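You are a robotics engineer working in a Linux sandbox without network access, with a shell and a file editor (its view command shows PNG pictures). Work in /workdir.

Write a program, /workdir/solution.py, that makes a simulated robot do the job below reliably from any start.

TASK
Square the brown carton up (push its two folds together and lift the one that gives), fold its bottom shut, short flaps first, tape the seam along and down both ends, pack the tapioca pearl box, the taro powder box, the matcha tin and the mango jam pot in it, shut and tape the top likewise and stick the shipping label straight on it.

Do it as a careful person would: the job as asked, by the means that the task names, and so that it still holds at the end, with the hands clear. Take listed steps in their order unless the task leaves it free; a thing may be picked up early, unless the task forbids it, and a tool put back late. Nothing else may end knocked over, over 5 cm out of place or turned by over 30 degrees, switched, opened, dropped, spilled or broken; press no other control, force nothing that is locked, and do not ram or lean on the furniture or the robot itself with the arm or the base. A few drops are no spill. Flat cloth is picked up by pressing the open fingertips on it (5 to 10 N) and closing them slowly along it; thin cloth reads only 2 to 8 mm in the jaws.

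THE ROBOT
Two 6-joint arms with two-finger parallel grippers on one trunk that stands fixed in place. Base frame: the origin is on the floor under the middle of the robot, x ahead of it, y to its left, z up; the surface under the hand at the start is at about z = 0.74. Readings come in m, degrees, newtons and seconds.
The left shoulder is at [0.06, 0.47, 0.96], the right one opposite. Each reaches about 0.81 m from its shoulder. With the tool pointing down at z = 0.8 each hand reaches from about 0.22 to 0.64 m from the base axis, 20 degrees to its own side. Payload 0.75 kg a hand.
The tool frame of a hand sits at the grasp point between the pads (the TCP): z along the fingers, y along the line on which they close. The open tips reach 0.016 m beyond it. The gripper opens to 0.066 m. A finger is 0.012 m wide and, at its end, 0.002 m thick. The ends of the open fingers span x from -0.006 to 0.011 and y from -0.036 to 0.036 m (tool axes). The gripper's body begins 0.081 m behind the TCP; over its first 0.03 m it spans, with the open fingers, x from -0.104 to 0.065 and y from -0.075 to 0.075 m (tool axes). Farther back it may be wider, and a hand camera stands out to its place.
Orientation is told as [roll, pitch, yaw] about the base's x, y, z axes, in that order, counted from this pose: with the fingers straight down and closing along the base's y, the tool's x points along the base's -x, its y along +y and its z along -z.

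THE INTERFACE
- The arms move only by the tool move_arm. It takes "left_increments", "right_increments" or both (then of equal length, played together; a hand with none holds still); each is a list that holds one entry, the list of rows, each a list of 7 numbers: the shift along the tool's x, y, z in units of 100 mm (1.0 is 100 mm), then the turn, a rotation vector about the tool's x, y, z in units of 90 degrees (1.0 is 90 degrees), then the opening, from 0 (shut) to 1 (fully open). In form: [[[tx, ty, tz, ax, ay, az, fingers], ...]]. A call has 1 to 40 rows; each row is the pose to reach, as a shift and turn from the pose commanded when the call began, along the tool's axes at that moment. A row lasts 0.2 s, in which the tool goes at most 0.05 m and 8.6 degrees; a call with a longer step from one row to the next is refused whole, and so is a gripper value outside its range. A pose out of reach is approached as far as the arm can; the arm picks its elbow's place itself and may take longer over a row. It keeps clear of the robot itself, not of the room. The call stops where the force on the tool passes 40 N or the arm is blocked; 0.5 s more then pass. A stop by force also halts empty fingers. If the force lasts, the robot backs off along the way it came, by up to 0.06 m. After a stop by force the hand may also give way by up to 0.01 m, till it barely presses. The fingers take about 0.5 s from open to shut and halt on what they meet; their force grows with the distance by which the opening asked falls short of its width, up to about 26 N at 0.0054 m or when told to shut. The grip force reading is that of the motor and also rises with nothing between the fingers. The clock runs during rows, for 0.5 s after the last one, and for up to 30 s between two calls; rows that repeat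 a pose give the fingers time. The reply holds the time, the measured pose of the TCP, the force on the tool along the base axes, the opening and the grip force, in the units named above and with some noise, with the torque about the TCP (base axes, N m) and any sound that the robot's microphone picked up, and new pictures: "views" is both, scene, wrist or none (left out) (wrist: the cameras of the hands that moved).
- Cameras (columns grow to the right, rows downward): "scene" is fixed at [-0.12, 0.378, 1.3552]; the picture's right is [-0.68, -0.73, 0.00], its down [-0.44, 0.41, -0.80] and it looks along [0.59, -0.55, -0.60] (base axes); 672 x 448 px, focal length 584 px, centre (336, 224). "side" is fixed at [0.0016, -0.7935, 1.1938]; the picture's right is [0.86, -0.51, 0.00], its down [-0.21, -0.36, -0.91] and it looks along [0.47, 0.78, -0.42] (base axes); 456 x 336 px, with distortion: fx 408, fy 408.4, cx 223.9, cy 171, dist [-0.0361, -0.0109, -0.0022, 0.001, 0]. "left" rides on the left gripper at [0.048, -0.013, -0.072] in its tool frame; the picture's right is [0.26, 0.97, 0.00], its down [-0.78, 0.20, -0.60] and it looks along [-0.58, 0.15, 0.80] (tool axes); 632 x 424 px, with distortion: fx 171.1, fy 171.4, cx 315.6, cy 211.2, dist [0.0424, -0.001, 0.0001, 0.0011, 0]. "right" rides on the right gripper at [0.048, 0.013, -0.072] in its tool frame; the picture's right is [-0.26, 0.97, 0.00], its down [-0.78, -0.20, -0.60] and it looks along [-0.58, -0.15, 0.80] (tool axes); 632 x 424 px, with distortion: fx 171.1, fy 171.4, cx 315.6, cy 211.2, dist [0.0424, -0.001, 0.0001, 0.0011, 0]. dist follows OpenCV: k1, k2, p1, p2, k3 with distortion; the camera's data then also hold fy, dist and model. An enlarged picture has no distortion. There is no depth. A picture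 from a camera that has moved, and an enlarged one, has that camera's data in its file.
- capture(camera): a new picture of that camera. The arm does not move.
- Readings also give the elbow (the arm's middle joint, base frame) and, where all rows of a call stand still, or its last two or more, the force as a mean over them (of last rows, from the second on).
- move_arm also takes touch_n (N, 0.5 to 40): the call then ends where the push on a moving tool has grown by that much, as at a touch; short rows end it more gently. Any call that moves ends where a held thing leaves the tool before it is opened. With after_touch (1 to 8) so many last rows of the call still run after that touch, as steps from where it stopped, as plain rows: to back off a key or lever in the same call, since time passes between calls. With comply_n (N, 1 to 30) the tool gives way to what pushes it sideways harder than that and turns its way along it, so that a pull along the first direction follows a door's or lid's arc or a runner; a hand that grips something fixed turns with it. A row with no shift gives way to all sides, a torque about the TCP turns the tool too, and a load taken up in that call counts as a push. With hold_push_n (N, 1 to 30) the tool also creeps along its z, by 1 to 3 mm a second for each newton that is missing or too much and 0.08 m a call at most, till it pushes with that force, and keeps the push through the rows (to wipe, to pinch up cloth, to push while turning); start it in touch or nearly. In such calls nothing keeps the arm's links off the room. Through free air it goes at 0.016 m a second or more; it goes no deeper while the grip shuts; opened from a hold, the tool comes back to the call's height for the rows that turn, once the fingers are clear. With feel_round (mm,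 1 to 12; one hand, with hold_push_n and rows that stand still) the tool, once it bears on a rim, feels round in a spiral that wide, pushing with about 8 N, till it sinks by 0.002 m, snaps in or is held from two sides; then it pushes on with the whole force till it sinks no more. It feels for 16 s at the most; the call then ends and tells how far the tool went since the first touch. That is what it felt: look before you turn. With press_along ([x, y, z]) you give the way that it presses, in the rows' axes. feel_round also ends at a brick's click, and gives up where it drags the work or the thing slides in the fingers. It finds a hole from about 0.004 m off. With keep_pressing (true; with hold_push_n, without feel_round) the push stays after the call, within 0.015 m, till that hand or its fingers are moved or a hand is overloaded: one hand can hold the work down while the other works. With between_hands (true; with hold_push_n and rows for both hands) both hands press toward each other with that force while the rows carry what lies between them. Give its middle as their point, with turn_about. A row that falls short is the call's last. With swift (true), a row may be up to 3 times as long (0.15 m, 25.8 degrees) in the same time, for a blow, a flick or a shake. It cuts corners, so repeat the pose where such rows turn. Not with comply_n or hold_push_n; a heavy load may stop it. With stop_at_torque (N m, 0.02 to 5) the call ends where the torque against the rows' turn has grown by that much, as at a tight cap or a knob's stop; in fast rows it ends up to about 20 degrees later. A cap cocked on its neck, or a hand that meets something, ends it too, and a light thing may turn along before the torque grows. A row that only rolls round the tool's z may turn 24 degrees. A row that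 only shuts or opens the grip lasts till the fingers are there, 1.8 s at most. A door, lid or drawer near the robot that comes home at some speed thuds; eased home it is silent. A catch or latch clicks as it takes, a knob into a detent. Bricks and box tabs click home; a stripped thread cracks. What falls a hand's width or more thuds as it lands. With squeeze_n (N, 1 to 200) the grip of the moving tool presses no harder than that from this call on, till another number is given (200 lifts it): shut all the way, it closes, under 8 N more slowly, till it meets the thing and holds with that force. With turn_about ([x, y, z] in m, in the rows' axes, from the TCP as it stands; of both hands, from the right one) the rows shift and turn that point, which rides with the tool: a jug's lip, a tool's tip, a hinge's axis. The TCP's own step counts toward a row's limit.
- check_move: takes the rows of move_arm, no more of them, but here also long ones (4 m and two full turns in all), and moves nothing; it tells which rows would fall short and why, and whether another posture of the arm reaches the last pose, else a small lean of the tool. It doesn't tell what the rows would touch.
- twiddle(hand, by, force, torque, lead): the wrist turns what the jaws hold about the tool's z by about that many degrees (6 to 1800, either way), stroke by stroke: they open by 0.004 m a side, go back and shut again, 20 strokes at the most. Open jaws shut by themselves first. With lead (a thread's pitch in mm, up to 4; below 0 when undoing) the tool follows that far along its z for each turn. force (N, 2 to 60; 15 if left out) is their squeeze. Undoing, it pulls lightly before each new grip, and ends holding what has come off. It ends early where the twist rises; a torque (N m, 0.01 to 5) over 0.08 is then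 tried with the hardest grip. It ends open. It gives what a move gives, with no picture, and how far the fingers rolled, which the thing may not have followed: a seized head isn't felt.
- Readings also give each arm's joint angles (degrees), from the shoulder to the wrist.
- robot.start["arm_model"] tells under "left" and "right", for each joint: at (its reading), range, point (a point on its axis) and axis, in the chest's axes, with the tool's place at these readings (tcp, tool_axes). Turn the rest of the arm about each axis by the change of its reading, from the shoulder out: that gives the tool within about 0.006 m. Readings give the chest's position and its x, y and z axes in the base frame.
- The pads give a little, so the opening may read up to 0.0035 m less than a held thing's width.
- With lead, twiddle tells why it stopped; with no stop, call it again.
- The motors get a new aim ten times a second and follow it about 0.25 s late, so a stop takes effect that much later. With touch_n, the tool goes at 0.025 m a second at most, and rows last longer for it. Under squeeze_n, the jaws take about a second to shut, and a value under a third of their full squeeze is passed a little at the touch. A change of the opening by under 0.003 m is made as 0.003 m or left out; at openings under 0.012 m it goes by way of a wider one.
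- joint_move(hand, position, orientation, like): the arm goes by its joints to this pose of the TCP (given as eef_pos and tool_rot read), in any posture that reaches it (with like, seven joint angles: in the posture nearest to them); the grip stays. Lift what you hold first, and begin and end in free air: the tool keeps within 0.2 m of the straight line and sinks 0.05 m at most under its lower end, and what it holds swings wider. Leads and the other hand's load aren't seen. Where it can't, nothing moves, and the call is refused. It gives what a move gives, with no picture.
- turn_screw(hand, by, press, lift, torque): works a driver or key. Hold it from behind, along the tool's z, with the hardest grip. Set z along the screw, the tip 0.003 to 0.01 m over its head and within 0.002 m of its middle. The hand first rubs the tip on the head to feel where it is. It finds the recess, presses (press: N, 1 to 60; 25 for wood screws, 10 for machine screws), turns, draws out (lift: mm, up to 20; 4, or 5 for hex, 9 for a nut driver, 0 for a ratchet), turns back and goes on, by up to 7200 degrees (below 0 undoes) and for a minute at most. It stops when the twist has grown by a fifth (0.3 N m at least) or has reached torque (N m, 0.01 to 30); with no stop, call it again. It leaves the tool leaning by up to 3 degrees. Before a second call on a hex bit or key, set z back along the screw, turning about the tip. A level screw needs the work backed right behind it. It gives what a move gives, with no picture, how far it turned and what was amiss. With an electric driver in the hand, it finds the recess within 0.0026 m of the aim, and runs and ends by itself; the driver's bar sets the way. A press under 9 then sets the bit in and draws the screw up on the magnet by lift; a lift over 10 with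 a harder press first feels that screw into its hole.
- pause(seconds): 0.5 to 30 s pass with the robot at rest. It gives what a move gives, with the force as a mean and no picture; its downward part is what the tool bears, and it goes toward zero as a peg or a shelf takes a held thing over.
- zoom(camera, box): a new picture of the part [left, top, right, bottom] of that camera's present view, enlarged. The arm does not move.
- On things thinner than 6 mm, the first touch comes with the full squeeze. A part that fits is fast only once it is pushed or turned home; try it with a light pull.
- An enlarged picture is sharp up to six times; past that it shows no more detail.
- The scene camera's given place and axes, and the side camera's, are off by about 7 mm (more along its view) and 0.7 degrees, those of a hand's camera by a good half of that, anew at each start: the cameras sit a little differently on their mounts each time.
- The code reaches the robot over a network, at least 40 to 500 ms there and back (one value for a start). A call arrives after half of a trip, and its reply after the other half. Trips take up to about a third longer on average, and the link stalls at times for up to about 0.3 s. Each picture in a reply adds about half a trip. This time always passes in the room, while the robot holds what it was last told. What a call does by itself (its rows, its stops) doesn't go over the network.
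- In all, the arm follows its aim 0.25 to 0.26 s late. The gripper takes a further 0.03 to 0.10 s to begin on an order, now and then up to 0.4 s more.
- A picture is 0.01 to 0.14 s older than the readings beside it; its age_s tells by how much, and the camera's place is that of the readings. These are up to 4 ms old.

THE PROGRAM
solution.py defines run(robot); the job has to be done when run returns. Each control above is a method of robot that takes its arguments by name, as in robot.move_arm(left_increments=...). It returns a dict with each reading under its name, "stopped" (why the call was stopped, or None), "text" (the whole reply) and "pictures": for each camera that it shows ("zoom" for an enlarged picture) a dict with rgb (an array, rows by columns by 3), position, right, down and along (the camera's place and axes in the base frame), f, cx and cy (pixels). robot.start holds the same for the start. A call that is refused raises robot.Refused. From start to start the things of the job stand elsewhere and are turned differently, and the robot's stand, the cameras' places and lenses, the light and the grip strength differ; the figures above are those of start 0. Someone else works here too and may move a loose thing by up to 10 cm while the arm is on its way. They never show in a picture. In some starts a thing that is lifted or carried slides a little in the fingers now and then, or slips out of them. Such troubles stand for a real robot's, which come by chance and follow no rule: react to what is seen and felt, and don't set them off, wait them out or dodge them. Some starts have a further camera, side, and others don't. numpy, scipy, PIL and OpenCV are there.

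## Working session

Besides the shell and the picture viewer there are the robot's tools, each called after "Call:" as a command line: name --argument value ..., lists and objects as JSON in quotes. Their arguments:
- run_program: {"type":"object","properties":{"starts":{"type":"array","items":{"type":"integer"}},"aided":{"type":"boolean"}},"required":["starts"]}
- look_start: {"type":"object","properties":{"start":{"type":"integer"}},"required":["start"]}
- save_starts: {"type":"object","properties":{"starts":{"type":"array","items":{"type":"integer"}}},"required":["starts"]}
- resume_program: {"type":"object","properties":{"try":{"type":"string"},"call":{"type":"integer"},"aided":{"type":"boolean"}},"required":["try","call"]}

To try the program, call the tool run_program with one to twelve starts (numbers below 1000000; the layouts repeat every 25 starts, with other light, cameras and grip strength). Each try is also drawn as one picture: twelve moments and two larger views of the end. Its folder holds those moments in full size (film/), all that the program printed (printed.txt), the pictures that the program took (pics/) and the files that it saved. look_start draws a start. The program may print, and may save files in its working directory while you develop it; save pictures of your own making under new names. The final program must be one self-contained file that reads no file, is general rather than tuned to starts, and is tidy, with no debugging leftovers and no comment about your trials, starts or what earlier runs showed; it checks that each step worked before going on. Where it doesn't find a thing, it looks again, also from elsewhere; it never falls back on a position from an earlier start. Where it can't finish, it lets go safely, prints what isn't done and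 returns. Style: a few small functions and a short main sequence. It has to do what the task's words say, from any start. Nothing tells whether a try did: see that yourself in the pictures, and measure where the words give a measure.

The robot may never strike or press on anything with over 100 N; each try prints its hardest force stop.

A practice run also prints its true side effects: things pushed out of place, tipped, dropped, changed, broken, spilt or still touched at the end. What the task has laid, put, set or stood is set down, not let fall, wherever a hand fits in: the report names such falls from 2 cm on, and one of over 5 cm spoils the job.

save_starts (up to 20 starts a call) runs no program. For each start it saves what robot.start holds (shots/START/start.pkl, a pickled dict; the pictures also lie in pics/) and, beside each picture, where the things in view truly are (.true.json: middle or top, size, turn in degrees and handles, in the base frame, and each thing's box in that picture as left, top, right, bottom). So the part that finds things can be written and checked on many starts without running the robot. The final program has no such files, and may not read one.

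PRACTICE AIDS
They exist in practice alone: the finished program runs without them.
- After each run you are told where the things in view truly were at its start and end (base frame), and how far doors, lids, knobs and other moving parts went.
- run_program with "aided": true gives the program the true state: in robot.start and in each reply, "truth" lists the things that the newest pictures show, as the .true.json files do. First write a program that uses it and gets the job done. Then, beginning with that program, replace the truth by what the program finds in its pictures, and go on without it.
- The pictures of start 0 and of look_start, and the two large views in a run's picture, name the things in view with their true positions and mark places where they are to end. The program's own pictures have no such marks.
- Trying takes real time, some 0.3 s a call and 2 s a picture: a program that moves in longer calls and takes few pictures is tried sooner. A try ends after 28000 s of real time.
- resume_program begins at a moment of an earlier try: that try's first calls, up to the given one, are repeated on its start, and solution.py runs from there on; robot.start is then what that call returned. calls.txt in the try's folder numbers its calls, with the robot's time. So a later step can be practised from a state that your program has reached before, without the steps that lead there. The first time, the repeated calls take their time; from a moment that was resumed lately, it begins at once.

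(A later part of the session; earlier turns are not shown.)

```bash
cd /workdir && ls && wc -l src/* && cat src/a_motion.py
```

```text
__pycache__
exp
lib0.py
pics
runs
shots
solution.py
src
start0
tmp
tools
  314 src/a_motion.py
   15 src/b_camera.py
   21 src/c_model.py
  139 src/d_square.py
  100 src/e_flaps.py
   89 src/f_goods.py
   95 src/g_tape.py
   47 src/h_label.py
  110 src/z_dev.py
  930 total
import re

import cv2
import numpy as np
from scipy.ndimage import map_coordinates
from scipy.optimize import least_squares
from scipy.spatial.transform import Rotation

X, Y, Z = np.eye(3)
TABLE = 0.74
DOWN = np.diag([-1.0, 1.0, -1.0])       # fingers straight down, closing along y
TIP = 0.016                             # from the grasp point to the fingertips
OPEN = 0.066


class Failed(Exception):
    """A step did not work."""


# ---------------------------------------------------------------- geometry

def vec(*v):
    return np.array(v, float)


def unit(v):
    return np.asarray(v, float) / np.linalg.norm(v)


def wrap(degrees, period=360):
    return (degrees + period / 2) % period - period / 2


def turn(axis, degrees):
    a = np.radians(degrees)
    k = np.array([[0, -axis[2], axis[1]], [axis[2], 0, -axis[0]], [-axis[1], axis[0], 0]])
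    return np.eye(3) + np.sin(a) * k + (1 - np.cos(a)) * k @ k


def rotvec(rot):
    return Rotation.from_matrix(rot).as_rotvec()


def rotmat(v):
    return Rotation.from_rotvec(v).as_matrix()


def heading(v):
    return np.degrees(np.arctan2(v[1], v[0]))


def level(azimuth):
    return turn(Z, azimuth)[:, 0]


def tool(azimuth, lean=0.0, roll=0.0):
    """Fingers leaning from straight down toward an azimuth; at roll 0 the camera is underneath."""
    return turn(Z, azimuth) @ turn(Y, -lean) @ DOWN @ turn(Z, roll)


def between(starts, ends, step):
    """Even steps from each start pose to its end pose; a radian of turn counts as 0.25 m."""
    legs = [(p0, r0, p1 - p0, rotvec(r1 @ r0.T)) for (p0, r0), (p1, r1) in zip(starts, ends)]
    length = max(max(np.linalg.norm(shift), 0.25 * np.linalg.norm(spin)) for *_, shift, spin in legs)
    count = max(1, int(np.ceil(length / step)))
    return [[(pos + t * shift, rotmat(t * spin) @ rot) for pos, rot, shift, spin in legs]
            for t in np.arange(1, count + 1) / count]


# ---------------------------------------------------------------- arms

SHOULDER = {'left': vec(0.06, 0.47, 0.96), 'right': vec(0.06, -0.47, 0.96)}
UPPER, KINK, FORE, HAND = 0.3059, 11.31, 0.3, 0.1997
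LIMITS = np.array([[-175, 175], [-104, 70], [20, 178], [-175, 175], [5, 126], [-175, 175]])
FLANGE = np.array([[0, 0, 1], [0, 1, 0], [-1, 0, 0.0]])
DROOP = vec(0, 0.15, 0.09, 0.2, 0.2, 0)             # degrees per N m of the arm's weight
STIFFNESS = vec(1.2, 5.5, 5.5, 1.2, 1.2, 0.15)       # N m per degree
FRICTION = vec(0.14, 0.8, 0.5, 0.3, 0.3, 0.2)       # degrees by which a joint stops short
LEVERS = np.radians([0.3, 0.3, 0.25, 0.15, 0.15, 0.15])     # metres of travel per degree, roughly
GRIPPER = [(0, -0.055, -0.085, 0.026), (0, 0, -0.09, 0.034), (0, 0.055, -0.085, 0.026), (0.05, 0, -0.075, 0.022),
           (-0.085, 0, -0.105, 0.032), (-0.045, 0, -0.125, 0.025), (0, 0, -0.14, 0.036)]
FINGER = [(0.002, 0.009, 0.007), (0.007, -0.012, 0.012), (0.015, -0.042, 0.02)]


def chain(side, q):
    """Forward kinematics: points and axes of the joints, and the tool's position and axes."""
    s = -1 if side == 'left' else 1
    waist = turn(Z, s * q[0])
    elbow = SHOULDER[side] + UPPER * (waist @ turn(Y, q[1] + KINK))[:, 2]
    fore = waist @ turn(Y, q[1] + q[2] - 90) @ turn(X, s * q[3])
    wrist = elbow + FORE * fore[:, 0]
    hand = fore @ turn(Y, q[4]) @ turn(X, s * q[5])
    points = np.array([SHOULDER[side], SHOULDER[side], elbow, wrist, wrist, wrist])
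    axes = np.array([s * Z, waist[:, 1], waist[:, 1], s * fore[:, 0], fore[:, 1], s * hand[:, 0]])
    return points, axes, wrist + HAND * hand[:, 0], hand @ FLANGE


def posture(side, pos, rot):
    """Inverse kinematics, with the arm stretched if the pose is too far."""
    s = -1 if side == 'left' else 1
    w = pos - HAND * rot[:, 2] - SHOULDER[side]
    d = np.clip(np.linalg.norm(w), 0.02, UPPER + FORE)
    lift = np.arccos(min(1, (UPPER ** 2 + d * d - FORE ** 2) / (2 * UPPER * d)))
    q1 = np.degrees(np.arctan2(np.hypot(w[0], w[1]), w[2]) - lift) - KINK
    q2 = np.degrees(np.arccos(min(1, (d * d - UPPER ** 2 - FORE ** 2) / (2 * UPPER * FORE)))) + KINK
    m = (turn(Z, heading(w)) @ turn(Y, q1 + q2 - 90)).T @ rot @ FLANGE.T
    q3, q4, q5 = np.degrees([np.arctan2(m[1, 0], -m[2, 0]), np.arccos(np.clip(m[0, 0], -1, 1)),
                             np.arctan2(m[0, 1], m[0, 2])])
    return vec(s * heading(w), q1, q2, s * q3, q4, s * q5)


def margin(q):
    """Degrees left to the nearest end of a joint's range."""
    return min((q - LIMITS[:, 0]).min(), (LIMITS[:, 1] - q).min())


def weight_torques(side, q):
    points, axes, _, rot = chain(side, q)
    shoulder, elbow, wrist = points[1:4]
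    masses = [(0.8, 0.3 * shoulder + 0.7 * elbow, 1), (0.73, 0.38 * elbow + 0.62 * wrist, 2),
              (0.87, wrist + 0.1 * rot[:, 2] - 0.017 * rot[:, 0], 5)]
    return sum((np.cross(c - points, -9.8 * m * Z) * axes).sum(1) * (np.arange(6) <= last)
               for m, c, last in masses)


def balls(side, q, width, load=()):
    """The forearm, the hand and its load as balls: rows of x, y, z, radius."""
    points, _, pos, rot = chain(side, q)
    fingers = [(0, s * (width / 2 + out), z, r) for s in (-1, 1) for out, z, r in FINGER]
    hand = np.array(GRIPPER + fingers + list(load))
    hand[:, :3] = pos + hand[:, :3] @ rot.T
    return np.vstack([hand, np.column_stack([np.linspace(points[2], points[3], 7), np.full(7, 0.04)])])


def box(centre, axes, size):
    return np.asarray(centre, float), axes, np.asarray(size) / 2


FIXTURES = [box((0.5, 0, TABLE - 0.1), np.eye(3), (2, 3, 0.2)),         # the table
            box((0, 0, 0.66), np.eye(3), (0.34, 1.24, 0.38))]           # the robot's stand
NOTHING = np.array([[9.0, 9, 9, 0]])


class Room:
    """Boxes and balls to keep clear of."""

    def __init__(self, boxes, others):
        self.centres, self.axes, self.halves = map(np.array, zip(*boxes))
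        self.others = others

    def clearance(self, own):
        over = np.abs(np.einsum('bkj,kji->bki', own[:, None, :3] - self.centres, self.axes)) - self.halves
        to_boxes = np.linalg.norm(np.maximum(over, 0), axis=2) + np.minimum(over.max(2), 0)
        to_others = np.linalg.norm(own[:, None, :3] - self.others[:, :3], axis=2) - self.others[:, 3]
        return (np.minimum(to_boxes.min(1), to_others.min(1)) - own[:, 3]).min()


def route(clearance, start, goal):
    """Joint angles along a short way that keeps clear, by way of up to two random postures."""
    def steps(corners):
        return np.vstack([np.linspace(a, b, 2 + int(np.abs(b - a) @ LEVERS / 0.035))[1:]
                          for a, b in zip(corners, corners[1:])])

    def free(way):
        ends = [(start, clearance(start)), (goal, clearance(goal))]
        return all(clearance(q) > min(0.03, *(c - 0.003 + 0.15 * np.abs(q - end) @ LEVERS for end, c in ends))
                   for q in way[random.permutation(len(way))])

    if margin(goal) < 0:
        raise Failed('a pose is out of reach')
    random = np.random.default_rng(0)
    if free(steps([start, goal])):
        return steps([start, goal])
    for spread in (8, 14, 20, 30, 45):
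        ways = []
        for count in (1, 2) * 120:
            vias = [start + (goal - start) * t + spread * (random.normal(size=6) - vec(0, 0.7, 0.3, 0, 0, 0))
                    for t in np.sort(random.random(count))]
            if min(map(margin, vias)) > 8:
                ways.append(steps([start, *vias, goal]))
        for way in sorted(ways, key=len):
            if free(way):
                return way
    raise Failed('there is no free way for an arm')


class Arm:
    """One arm. Its poses are true poses: the joints' offsets, droop and friction are allowed for."""

    def __init__(self, side, reading):
        self.side = side
        self.offset = np.zeros(6)           # true minus read joint angles
        self.mount = np.zeros(6)            # true minus given camera pose, in the tool's axes
        self.slack = np.zeros(6)            # the way in which each joint moved last
        self.load = []                      # balls round the thing in the hand
        self.weight = 0.0, np.zeros(3)      # its weight and its middle, in the tool's axes
        self.point = TIP * Z                # where the tool pushes, in its own axes
        self.read(reading)
        self.grip = 1.0
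        self.lost = False                   # whether the pose last commanded is uncertain
        self.restart()

    def read(self, reading):
        self.q = np.delete(reading[self.side + '_joint angles'], 2)
        self.width = reading[self.side + '_width']
        self.force = np.array(reading[self.side + '_wrist_force'])

    def pose(self):
        return chain(self.side, self.q + self.offset)[2:]

    def restart(self):
        """Go on from where the arm is."""
        self.push = np.zeros(3)             # the force that the tool is to exert
        self.aim = self.pose()
        self.aim_q = self.q + self.offset
        self.sent = self.command(self.aim_q)

    def command(self, q):
        points, axes, pos, rot = chain(self.side, q)
        weight, middle = self.weight
        torques = sum((np.cross(pos + rot @ at - points, force) * axes).sum(1)
                      for at, force in ((self.point, self.push), (middle, weight * Z)))
        motor = (q - self.offset - DROOP * weight_torques(self.side, q) + FRICTION * self.slack
                 + torques / STIFFNESS)
        return chain(self.side, motor)[2:]

    def advance(self, pos, rot):
        """Make a pose the aim and give the command that leads there."""
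        q = posture(self.side, pos, rot)
        self.slack = np.clip(self.slack + wrap(q - self.aim_q) / 0.4, -1, 1)
        self.aim, self.aim_q = (pos, rot), q
        return self.command(q)


class Rig:
    """The robot: moves its arms and takes pictures."""

    def __init__(self, robot):
        self.robot = robot
        self.left, self.right = Arm('left', robot.start), Arm('right', robot.start)
        self.things = {}                    # name: boxes that the arms keep clear of

    def call(self, name, **arguments):
        reply = getattr(self.robot, name)(**arguments)
        if 'left_width' in reply:
            self.left.read(reply)
            self.right.read(reply)
        return reply

    @staticmethod
    def heard(reply, sound):
        return sum(line.count(sound) for line in reply['text'].splitlines() if line.startswith('heard'))

    def other(self, arm):
        return self.left if arm is self.right else self.right

    def anchor(self, arm):
        """Moves are told relative to the last command; one absolute move makes that command known again."""
        pos, rot = arm.sent
        try:
            self.call('joint_move', hand=arm.side, position=pos.tolist(), like=np.insert(arm.q, 2, 0).tolist(),
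                      orientation=Rotation.from_matrix(rot @ DOWN.T).as_euler('xyz', degrees=True).tolist())
            arm.lost = False
        except self.robot.Refused:
            pass

    def travel(self, arm, pos, rot, grip=None, **options):
        """Go through free air, round the things that are known."""
        if arm.lost:
            self.anchor(arm)
        other = self.other(arm)
        room = Room(FIXTURES + sum(self.things.values(), []), balls(other.side, other.aim_q, other.width))
        way = route(lambda q: room.clearance(balls(arm.side, q, max(arm.width, OPEN * (grip or 0)), arm.load)),
                    arm.aim_q, posture(arm.side, pos, rot))
        return self.move({arm: [(*chain(arm.side, q)[2:], grip) for q in way]}, step=0.035, **options)

    def move(self, paths, step=0.025, **options):
        """Follow {arm: [(position, axes, opening), ...]}; None keeps a value. Gives the last reply."""
        arms = list(paths)
        rows = [[arm.sent + (arm.grip,) for arm in arms]]
        for goals in zip(*paths.values()):
            ends = []
            for arm, (pos, rot, grip) in zip(arms, goals):
                ends.append((arm.aim[0] if pos is None else pos, arm.aim[1] if rot is None else rot))
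                arm.grip = arm.grip if grip is None else grip
            for poses in between([arm.aim for arm in arms], ends, step):
                commands = [arm.advance(*pose) for arm, pose in zip(arms, poses)]
                rows += [[pose + (arm.grip,) for arm, pose in zip(arms, part)]
                         for part in between([row[:2] for row in rows[-1]], commands, 0.035)]
        for first in range(1, len(rows), 40):
            increments = {}
            for arm, part in zip(arms, zip(*rows[first:first + 40])):
                pos, rot = arm.sent
                increments[arm.side + '_increments'] = [[
                    [*(rot.T @ (p - pos) * 10).tolist(), *(rotvec(rot.T @ r) * 2 / np.pi).tolist(), float(g)]
                    for p, r, g in part]]
                arm.sent = part[-1][:2]
            reply = self.call('move_arm', **increments, **options)
            self.judge(reply, arms)
        return reply

    @staticmethod
    def judge(reply, arms):
        short = [(float(m), float(d)) for m, d in re.findall(r'short by ([\d.]+) m and ([\d.]+) deg', reply['text'])]
        for arm in arms:
            arm.lost |= bool(reply['stopped'] or short)
            if reply['stopped']:
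                arm.restart()
                arm.sent = chain(arm.side, arm.q)[2:]
        if reply['stopped'] or any(m > 0.012 or d > 8 for m, d in short):
            raise Failed('an arm was stopped' if reply['stopped'] else 'a pose is out of reach')

    def go(self, arm, pos=None, rot=None, grip=None, **options):
        return self.move({arm: [(pos, rot, grip)]}, **options)
```

```bash
cd /workdir && cat src/b_camera.py src/c_model.py src/d_square.py src/e_flaps.py
```

```text
# ---------------------------------------------------------------- cameras

def project(cam, points):
    d = np.asarray(points) - cam['position']
    depth = np.maximum(d @ cam['along'], 1e-3)
    x, y = d @ cam['right'] / depth, d @ cam['down'] / depth
    if 'dist' in cam:
        k1, k2, p1, p2, _ = cam['dist']
        r2 = np.minimum(x * x + y * y, 8)
        scale = 1 + k1 * r2 + k2 * r2 * r2
        x, y = (x * scale + 2 * p1 * x * y + p2 * (r2 + 2 * x * x),
                y * scale + p1 * (r2 + 2 * y * y) + 2 * p2 * x * y)
    return np.stack([cam['f'] * x + cam['cx'], cam.get('fy', cam['f']) * y + cam['cy']], -1)


# ---------------------------------------------------------------- the things

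LENGTH, WIDTH, HEIGHT, FLAP, CARD = 0.24, 0.17, 0.1, 0.0865, 0.0035


class Place:
    """A level frame. Poses in it are given by the fingertips."""

    def __init__(self, centre, yaw):
        self.centre, self.yaw, self.axes = np.array(centre, float), yaw, turn(Z, yaw)

    def at(self, *point):
        return self.centre + self.axes @ point

    def pose(self, tips, rot, grip=None):
        return self.at(*(tips - TIP * rot[:, 2])), self.axes @ rot, grip


WORK = Place((0.35, -0.15, TABLE), -35)         # where both hands reach all of the carton


# ---------------------------------------------------------------- squaring and turning the carton

def slant(angle):
    """From the middle of a standing carton to the middle of its left wall, if its corners have this angle."""
    return level(angle) * (WIDTH + CARD) / 2


def pin_pose(flat, along, inward=0.0, height=0.007):
    """The left fingertips on the narrow ledge that the lowest flap shows. A flat carton's x points away."""
    return flat.pose(vec(inward - HEIGHT / 2 - FLAP + 0.002, along, height), tool(-25, 48, 55), 0)


def fold_pose(flat, across, angle=0, gap=0.001, height=0.003):
    """The right fingertips at the right fold, which has risen by this angle."""
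    reach = WIDTH - 0.02 * np.clip((angle - 15) / 30, 0, 1)
    a = np.radians(angle)
    return flat.pose(vec(across, -LENGTH / 2 - WIDTH * np.cos(a) - gap, height + reach * np.sin(a)), tool(90, 15), 1)


def open_sleeve(rig, flat, along, across):
    """The left hand keeps the left fold in place; the right one pushes the other toward it and lifts it."""
    left, right = rig.left, rig.right
    rig.travel(right, *fold_pose(flat, across, gap=0.012, height=0.1))
    rig.travel(left, *pin_pose(flat, along, height=0.07))
    rig.move({left: [pin_pose(flat, along, -0.005)]}, step=0.01)
    rig.move({left: [pin_pose(flat, along, 0.004)]}, step=0.002)
    left.push = -18 * Z
    rig.move({left: [pin_pose(flat, along, 0.004, 0.005)]})
    rig.move({right: [fold_pose(flat, across, gap=0.012)]}, step=0.012)
    rig.move({right: [fold_pose(flat, across)]}, step=0.004)
    for angle in (0, 10, 20, 30, 45, 60, 75, 90, 100, 110):
        right.push = flat.axes @ Y * 11 * np.clip((65 - angle) / 40, 0, 1)
        rig.move({right: [fold_pose(flat, across, angle)]}, step=0.008)
    rig.call('pause', seconds=15)
    rig.move({right: [fold_pose(flat, across, angle) for angle in range(100, 39, -10)]
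              + [fold_pose(flat, across, 40, 0.02, 0.07)]}, step=0.012)
    left.push = 0 * Z
    rig.move({left: [pin_pose(flat, along, height=0.015), pin_pose(flat, along, -0.01, 0.12)]})


def stand_up(rig, lying, edge, depth, goal):
    """Pinch the upper flap of a lying carton and stand the carton up with that flap on top.

    edge: where to take the flap; depth: from there to the carton's far end; goal: that point's place at the
    end, with x pointing out of the carton.
    """
    arm, rot, bite = rig.right, tool(22, 90, -90), 0.04
    rig.travel(arm, *lying.pose(edge - 0.03 * rot[:, 2], rot, 1))
    rig.move({arm: [lying.pose(edge + bite * X, rot)]}, step=0.012)
    rig.go(arm, grip=0)
    if not 0.0012 < arm.width < 0.008:
        raise Failed('the flap is not in the fingers')
    depth -= bite
    path = []
    for angle in range(0, 91, 10):
        s, c = np.sin(np.radians(angle)), np.cos(np.radians(angle))
        tips = lying.at(*(edge + bite * X))
        tips += (vec(0.25 + edge[2], goal.centre[1], 0) - tips) * (1 - c)
        tips[2] = TABLE + depth * s + edge[2] * c + 0.02 + 0.05 * s
        path.append(Place(tips, lying.yaw).pose(0 * Z, turn(Y, angle) @ rot))
    for t in np.arange(1, 7) / 6:
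        place = Place(tips + (goal.at(0, 0, depth + 0.07) - tips) * t * t, lying.yaw + (goal.yaw - lying.yaw) * t)
        path.append(place.pose(0 * Z, turn(Y, 90) @ rot))
    rig.move({arm: path}, step=0.015)
    rig.go(arm, arm.aim[0] - 0.07 * Z, step=0.01)


def overbend(rig, rim, angle):
    """The walls spring back: with a long flap in each hand, bend them well past square, in the air."""
    left, right = rig.left, rig.right

    def pinch(height):
        return rim.pose(slant(angle) + vec(-0.04, 0, height), tool(0, 35), 1)

    rig.travel(left, *pinch(FLAP + 0.03))
    rig.move({left: [pinch(FLAP - 0.03)]}, step=0.012)
    rig.go(left, grip=0)
    if not 0.0012 < left.width < 0.008:
        raise Failed('the flap is not in the fingers')
    held = {left: left.aim[0], right: right.aim[0]}

    def bend(to, shift, torque=0):
        apart = 2 * slant(to) - 0.1 * X
        for arm, side in ((left, 1), (right, -1)):
            arm.push = side * rim.axes @ apart * torque / (0.2 * slant(to)[1])
        rig.move({arm: [(held[arm] + side * rim.axes @ (slant(to) - slant(angle)) + shift, None, None)]
                  for arm, side in ((left, 1), (right, -1))}, step=0.012)

    bend(angle, 0.06 * Z)
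    for to in np.linspace(angle, 137, 7)[1:]:
        bend(to, 0.06 * Z, 0.27 * min(1, (to - angle) / 50))
    rig.call('pause', seconds=15)
    for to in np.linspace(137, 89, 5)[1:]:
        bend(to, 0.06 * Z, 0.27 * (to - 89) / 48)
    for height in (0.06, 0.003):
        bend(89, (WORK.centre - rim.centre) * (1, 1, 0) + height * Z)
    rig.move({arm: [(None, None, 0.5)] for arm in held})
    rig.move({arm: [(arm.aim[0] + 0.07 * Z, None, None)] for arm in held})


def clamp(rig, middle, tilt, force=0, gap=0.0, roll=0, go=True):
    """Both hands on the long walls. Tilted fingertips reach further, but slide on the card."""
    poses = {}
    for arm, side in ((rig.left, 1), (rig.right, -1)):
        rot = turn(Y, roll - 22 * side) @ tool(-90 * side, 90 - tilt)
        out = WIDTH / 2 + CARD + gap + 0.005 * np.sin(np.radians(tilt))
        poses[arm] = middle.pose(side * out * Y, rot, 1)
        arm.push = middle.axes @ Y * -side * force
    if go:
        rig.move({arm: [pose] for arm, pose in poses.items()}, step=0.012)
    return poses


def shove(rig, start, goal, tilt=42):
    """Slide the carton over the table between both hands, which end at this tilt and stay on it."""
    for arm, pose in clamp(rig, start, 42, gap=0.025, go=False).items():
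        rig.travel(arm, *pose)
    clamp(rig, start, 42)
    for t in np.linspace(0, 1, 6):
        place = Place(start.centre + (goal.centre - start.centre) * t, start.yaw + (goal.yaw - start.yaw) * t)
        clamp(rig, place, 42 + (tilt - 42) * t * t, force=8)


def tip_over(rig, rim):
    """Lay the carton, which stands bottom up, on its far end. Gives its place."""
    start = Place(rim.at(-0.01, 0, -0.05), rim.yaw)
    middle = Place((0.37, -0.17, start.centre[2]), -10)
    shove(rig, start, middle, tilt=4)
    for roll in range(0, 91, 15):
        a = np.radians(roll)
        height = 0.14 * np.cos(a) + 0.1335 * np.sin(a)
        place = Place(middle.at(0.03 * roll / 90, 0, height - 0.14 + 0.02), middle.yaw)
        clamp(rig, place, 4, force=10, roll=roll)
    place = Place(place.at(0, 0, -0.021), place.yaw)
    for force, gap in ((10, 0), (0, 0), (0, 0.03)):
        clamp(rig, place, 4, force, gap, roll=90)
    return place


# ---------------------------------------------------------------- the carton's flaps

def fold_short_flap(rig, rim, end, depth):
    """Pinch the flap and turn it, which can't skew the carton; then crease it with one finger."""
    arm, upright = rig.right, tool(90, 29)
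    hinge = vec(end * LENGTH / 2, 0.03, -CARD)

    def bend(angle):
        return turn(Y, -end * angle)

    def pinch(angle, reach=0.056):
        return rim.pose(hinge + bend(angle) @ vec(end * CARD / 2, 0, reach), bend(angle) @ upright)

    def press(angle, lean=0, width=0.048):
        tips = hinge + bend(angle) @ vec(end * CARD, 0, 0.056) - bend(lean) @ X * end * width / 2
        return rim.pose(tips, bend(lean) @ upright, width / OPEN)

    rig.travel(arm, *pinch(0, 0.11)[:2], 1)
    rig.move({arm: [pinch(0)]}, step=0.012)
    rig.go(arm, grip=0)
    rig.move({arm: [pinch(angle) for angle in range(8, 57, 8)]}, step=0.015)
    arm.push = rim.axes @ bend(60) @ X * -end * 4
    rig.move({arm: [pinch(57)] + [press(56 + 18 * t ** 0.7, 56 * (1 - t), 0.01 + 0.038 * min(1, 1.3 * t))
                                  for t in np.arange(1, 13) / 12]})
    arm.push = -5 * Z
    rig.move({arm: [press(angle) for angle in np.linspace(84, depth, 7)]}, step=0.012)
    rig.call('pause', seconds=12)
    arm.push = 0 * Z
    rig.move({arm: [press(angle) for angle in np.linspace(depth - 14, 62, 5)]})
    rig.go(arm, arm.aim[0] + 0.1 * Z)


def fold_short_flaps(rig, rim, depth):
    """The left hand bears on the edge of a long flap, so that the carton stays where it is."""
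    pos, rot, _ = rim.pose(vec(0, 0.064, FLAP + 0.0065), tool(-80, 85))
    rig.travel(rig.left, pos + 0.03 * Z, rot, 1)
    rig.go(rig.left, pos, step=0.01)
    rig.left.push = -14 * Z
    rig.go(rig.left)
    for end in (-1, 1):
        fold_short_flap(rig, rim, end, depth)
    rig.left.push = 0 * Z
    rig.go(rig.left, pos + 0.03 * Z)


def on_flap(side, angle, gap=CARD, reach=0.06):
    """A point on the outside of the left (1) or right (-1) long flap."""
    return side * WIDTH / 2 * Y + turn(X, side * angle) @ vec(0, side * gap, reach)


def beside(rim, side, *point, **options):
    rot, grip = (tool(-68, 74), 0) if side > 0 else (tool(90, 25), 1)
    return rim.pose(on_flap(side, *point, **options), rot, grip)


def push_long_flap(rig, rim, arm, side):
    """One hand folds the flap while the other takes up its push."""
    other = rig.other(arm)
    for angle in (0, 20, 40, 60, 80, 88):
        push = turn(X, side * angle) @ Y * -side * 7.5 * (angle > 0)
        arm.push, other.push = rim.axes @ push, rim.axes @ Y * -push[1]
        rig.move({arm: [beside(rim, side, angle)], other: [(None, None, None)]}, step=0.008)
    other.push = 0 * Z


def fold_long_flaps(rig, rim):
    """Ends with the left hand holding both flaps shut."""
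    left, right = rig.left, rig.right

    def wedge(height, grip):
        return rim.pose(vec(0, -0.008, height), tool(90, 6), grip)

    def astride(angle, gap=CARD):
        rot = tool(-40, 40)
        return rim.pose(on_flap(1, angle, gap) - 0.05 * X - OPEN / 2 * rot[:, 1], rot, 1)

    # The short flaps would jam the first long one: the right fingers spread between them and hold them down.
    rig.travel(left, *beside(rim, 1, 0, 0.03))
    rig.travel(right, *wedge(0.11, 0.5))
    rig.move({right: [wedge(-0.006, 0.5)]}, step=0.015)
    rig.go(right, grip=1)
    rig.move({right: [wedge(-0.02, 1)]}, step=0.005)
    push_long_flap(rig, rim, left, 1)
    rig.go(right, grip=0.5)
    rig.move({right: [wedge(0.11, 0.5)]})
    rig.travel(right, *beside(rim, -1, 0, 0.03))
    left.push = 0 * Z
    rig.move({left: [beside(rim, 1, *point) for point in
                     ((75,), (60,), (45,), (20, 0.01), (0, 0.02, 0.02), (0, 0.015, -0.012), (0, 0.005, -0.012))]})
    push_long_flap(rig, rim, right, -1)
    right.push = -12 * Z
    rig.move({left: [beside(rim, 1, 0, 0.03, -0.012), beside(rim, 1, 0, 0.025, 0.05), astride(40, 0.02)],
              right: [beside(rim, -1, 90)] * 3})
    left.push = -6 * Z
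    rig.move({left: [astride(angle) for angle in range(50, 91, 10)]}, step=0.01)
    left.push, right.push = -18 * Z, 0 * Z
    rig.go(left)
    rig.move({right: [beside(rim, -1, 90, 0.05, 0.01)]})
```

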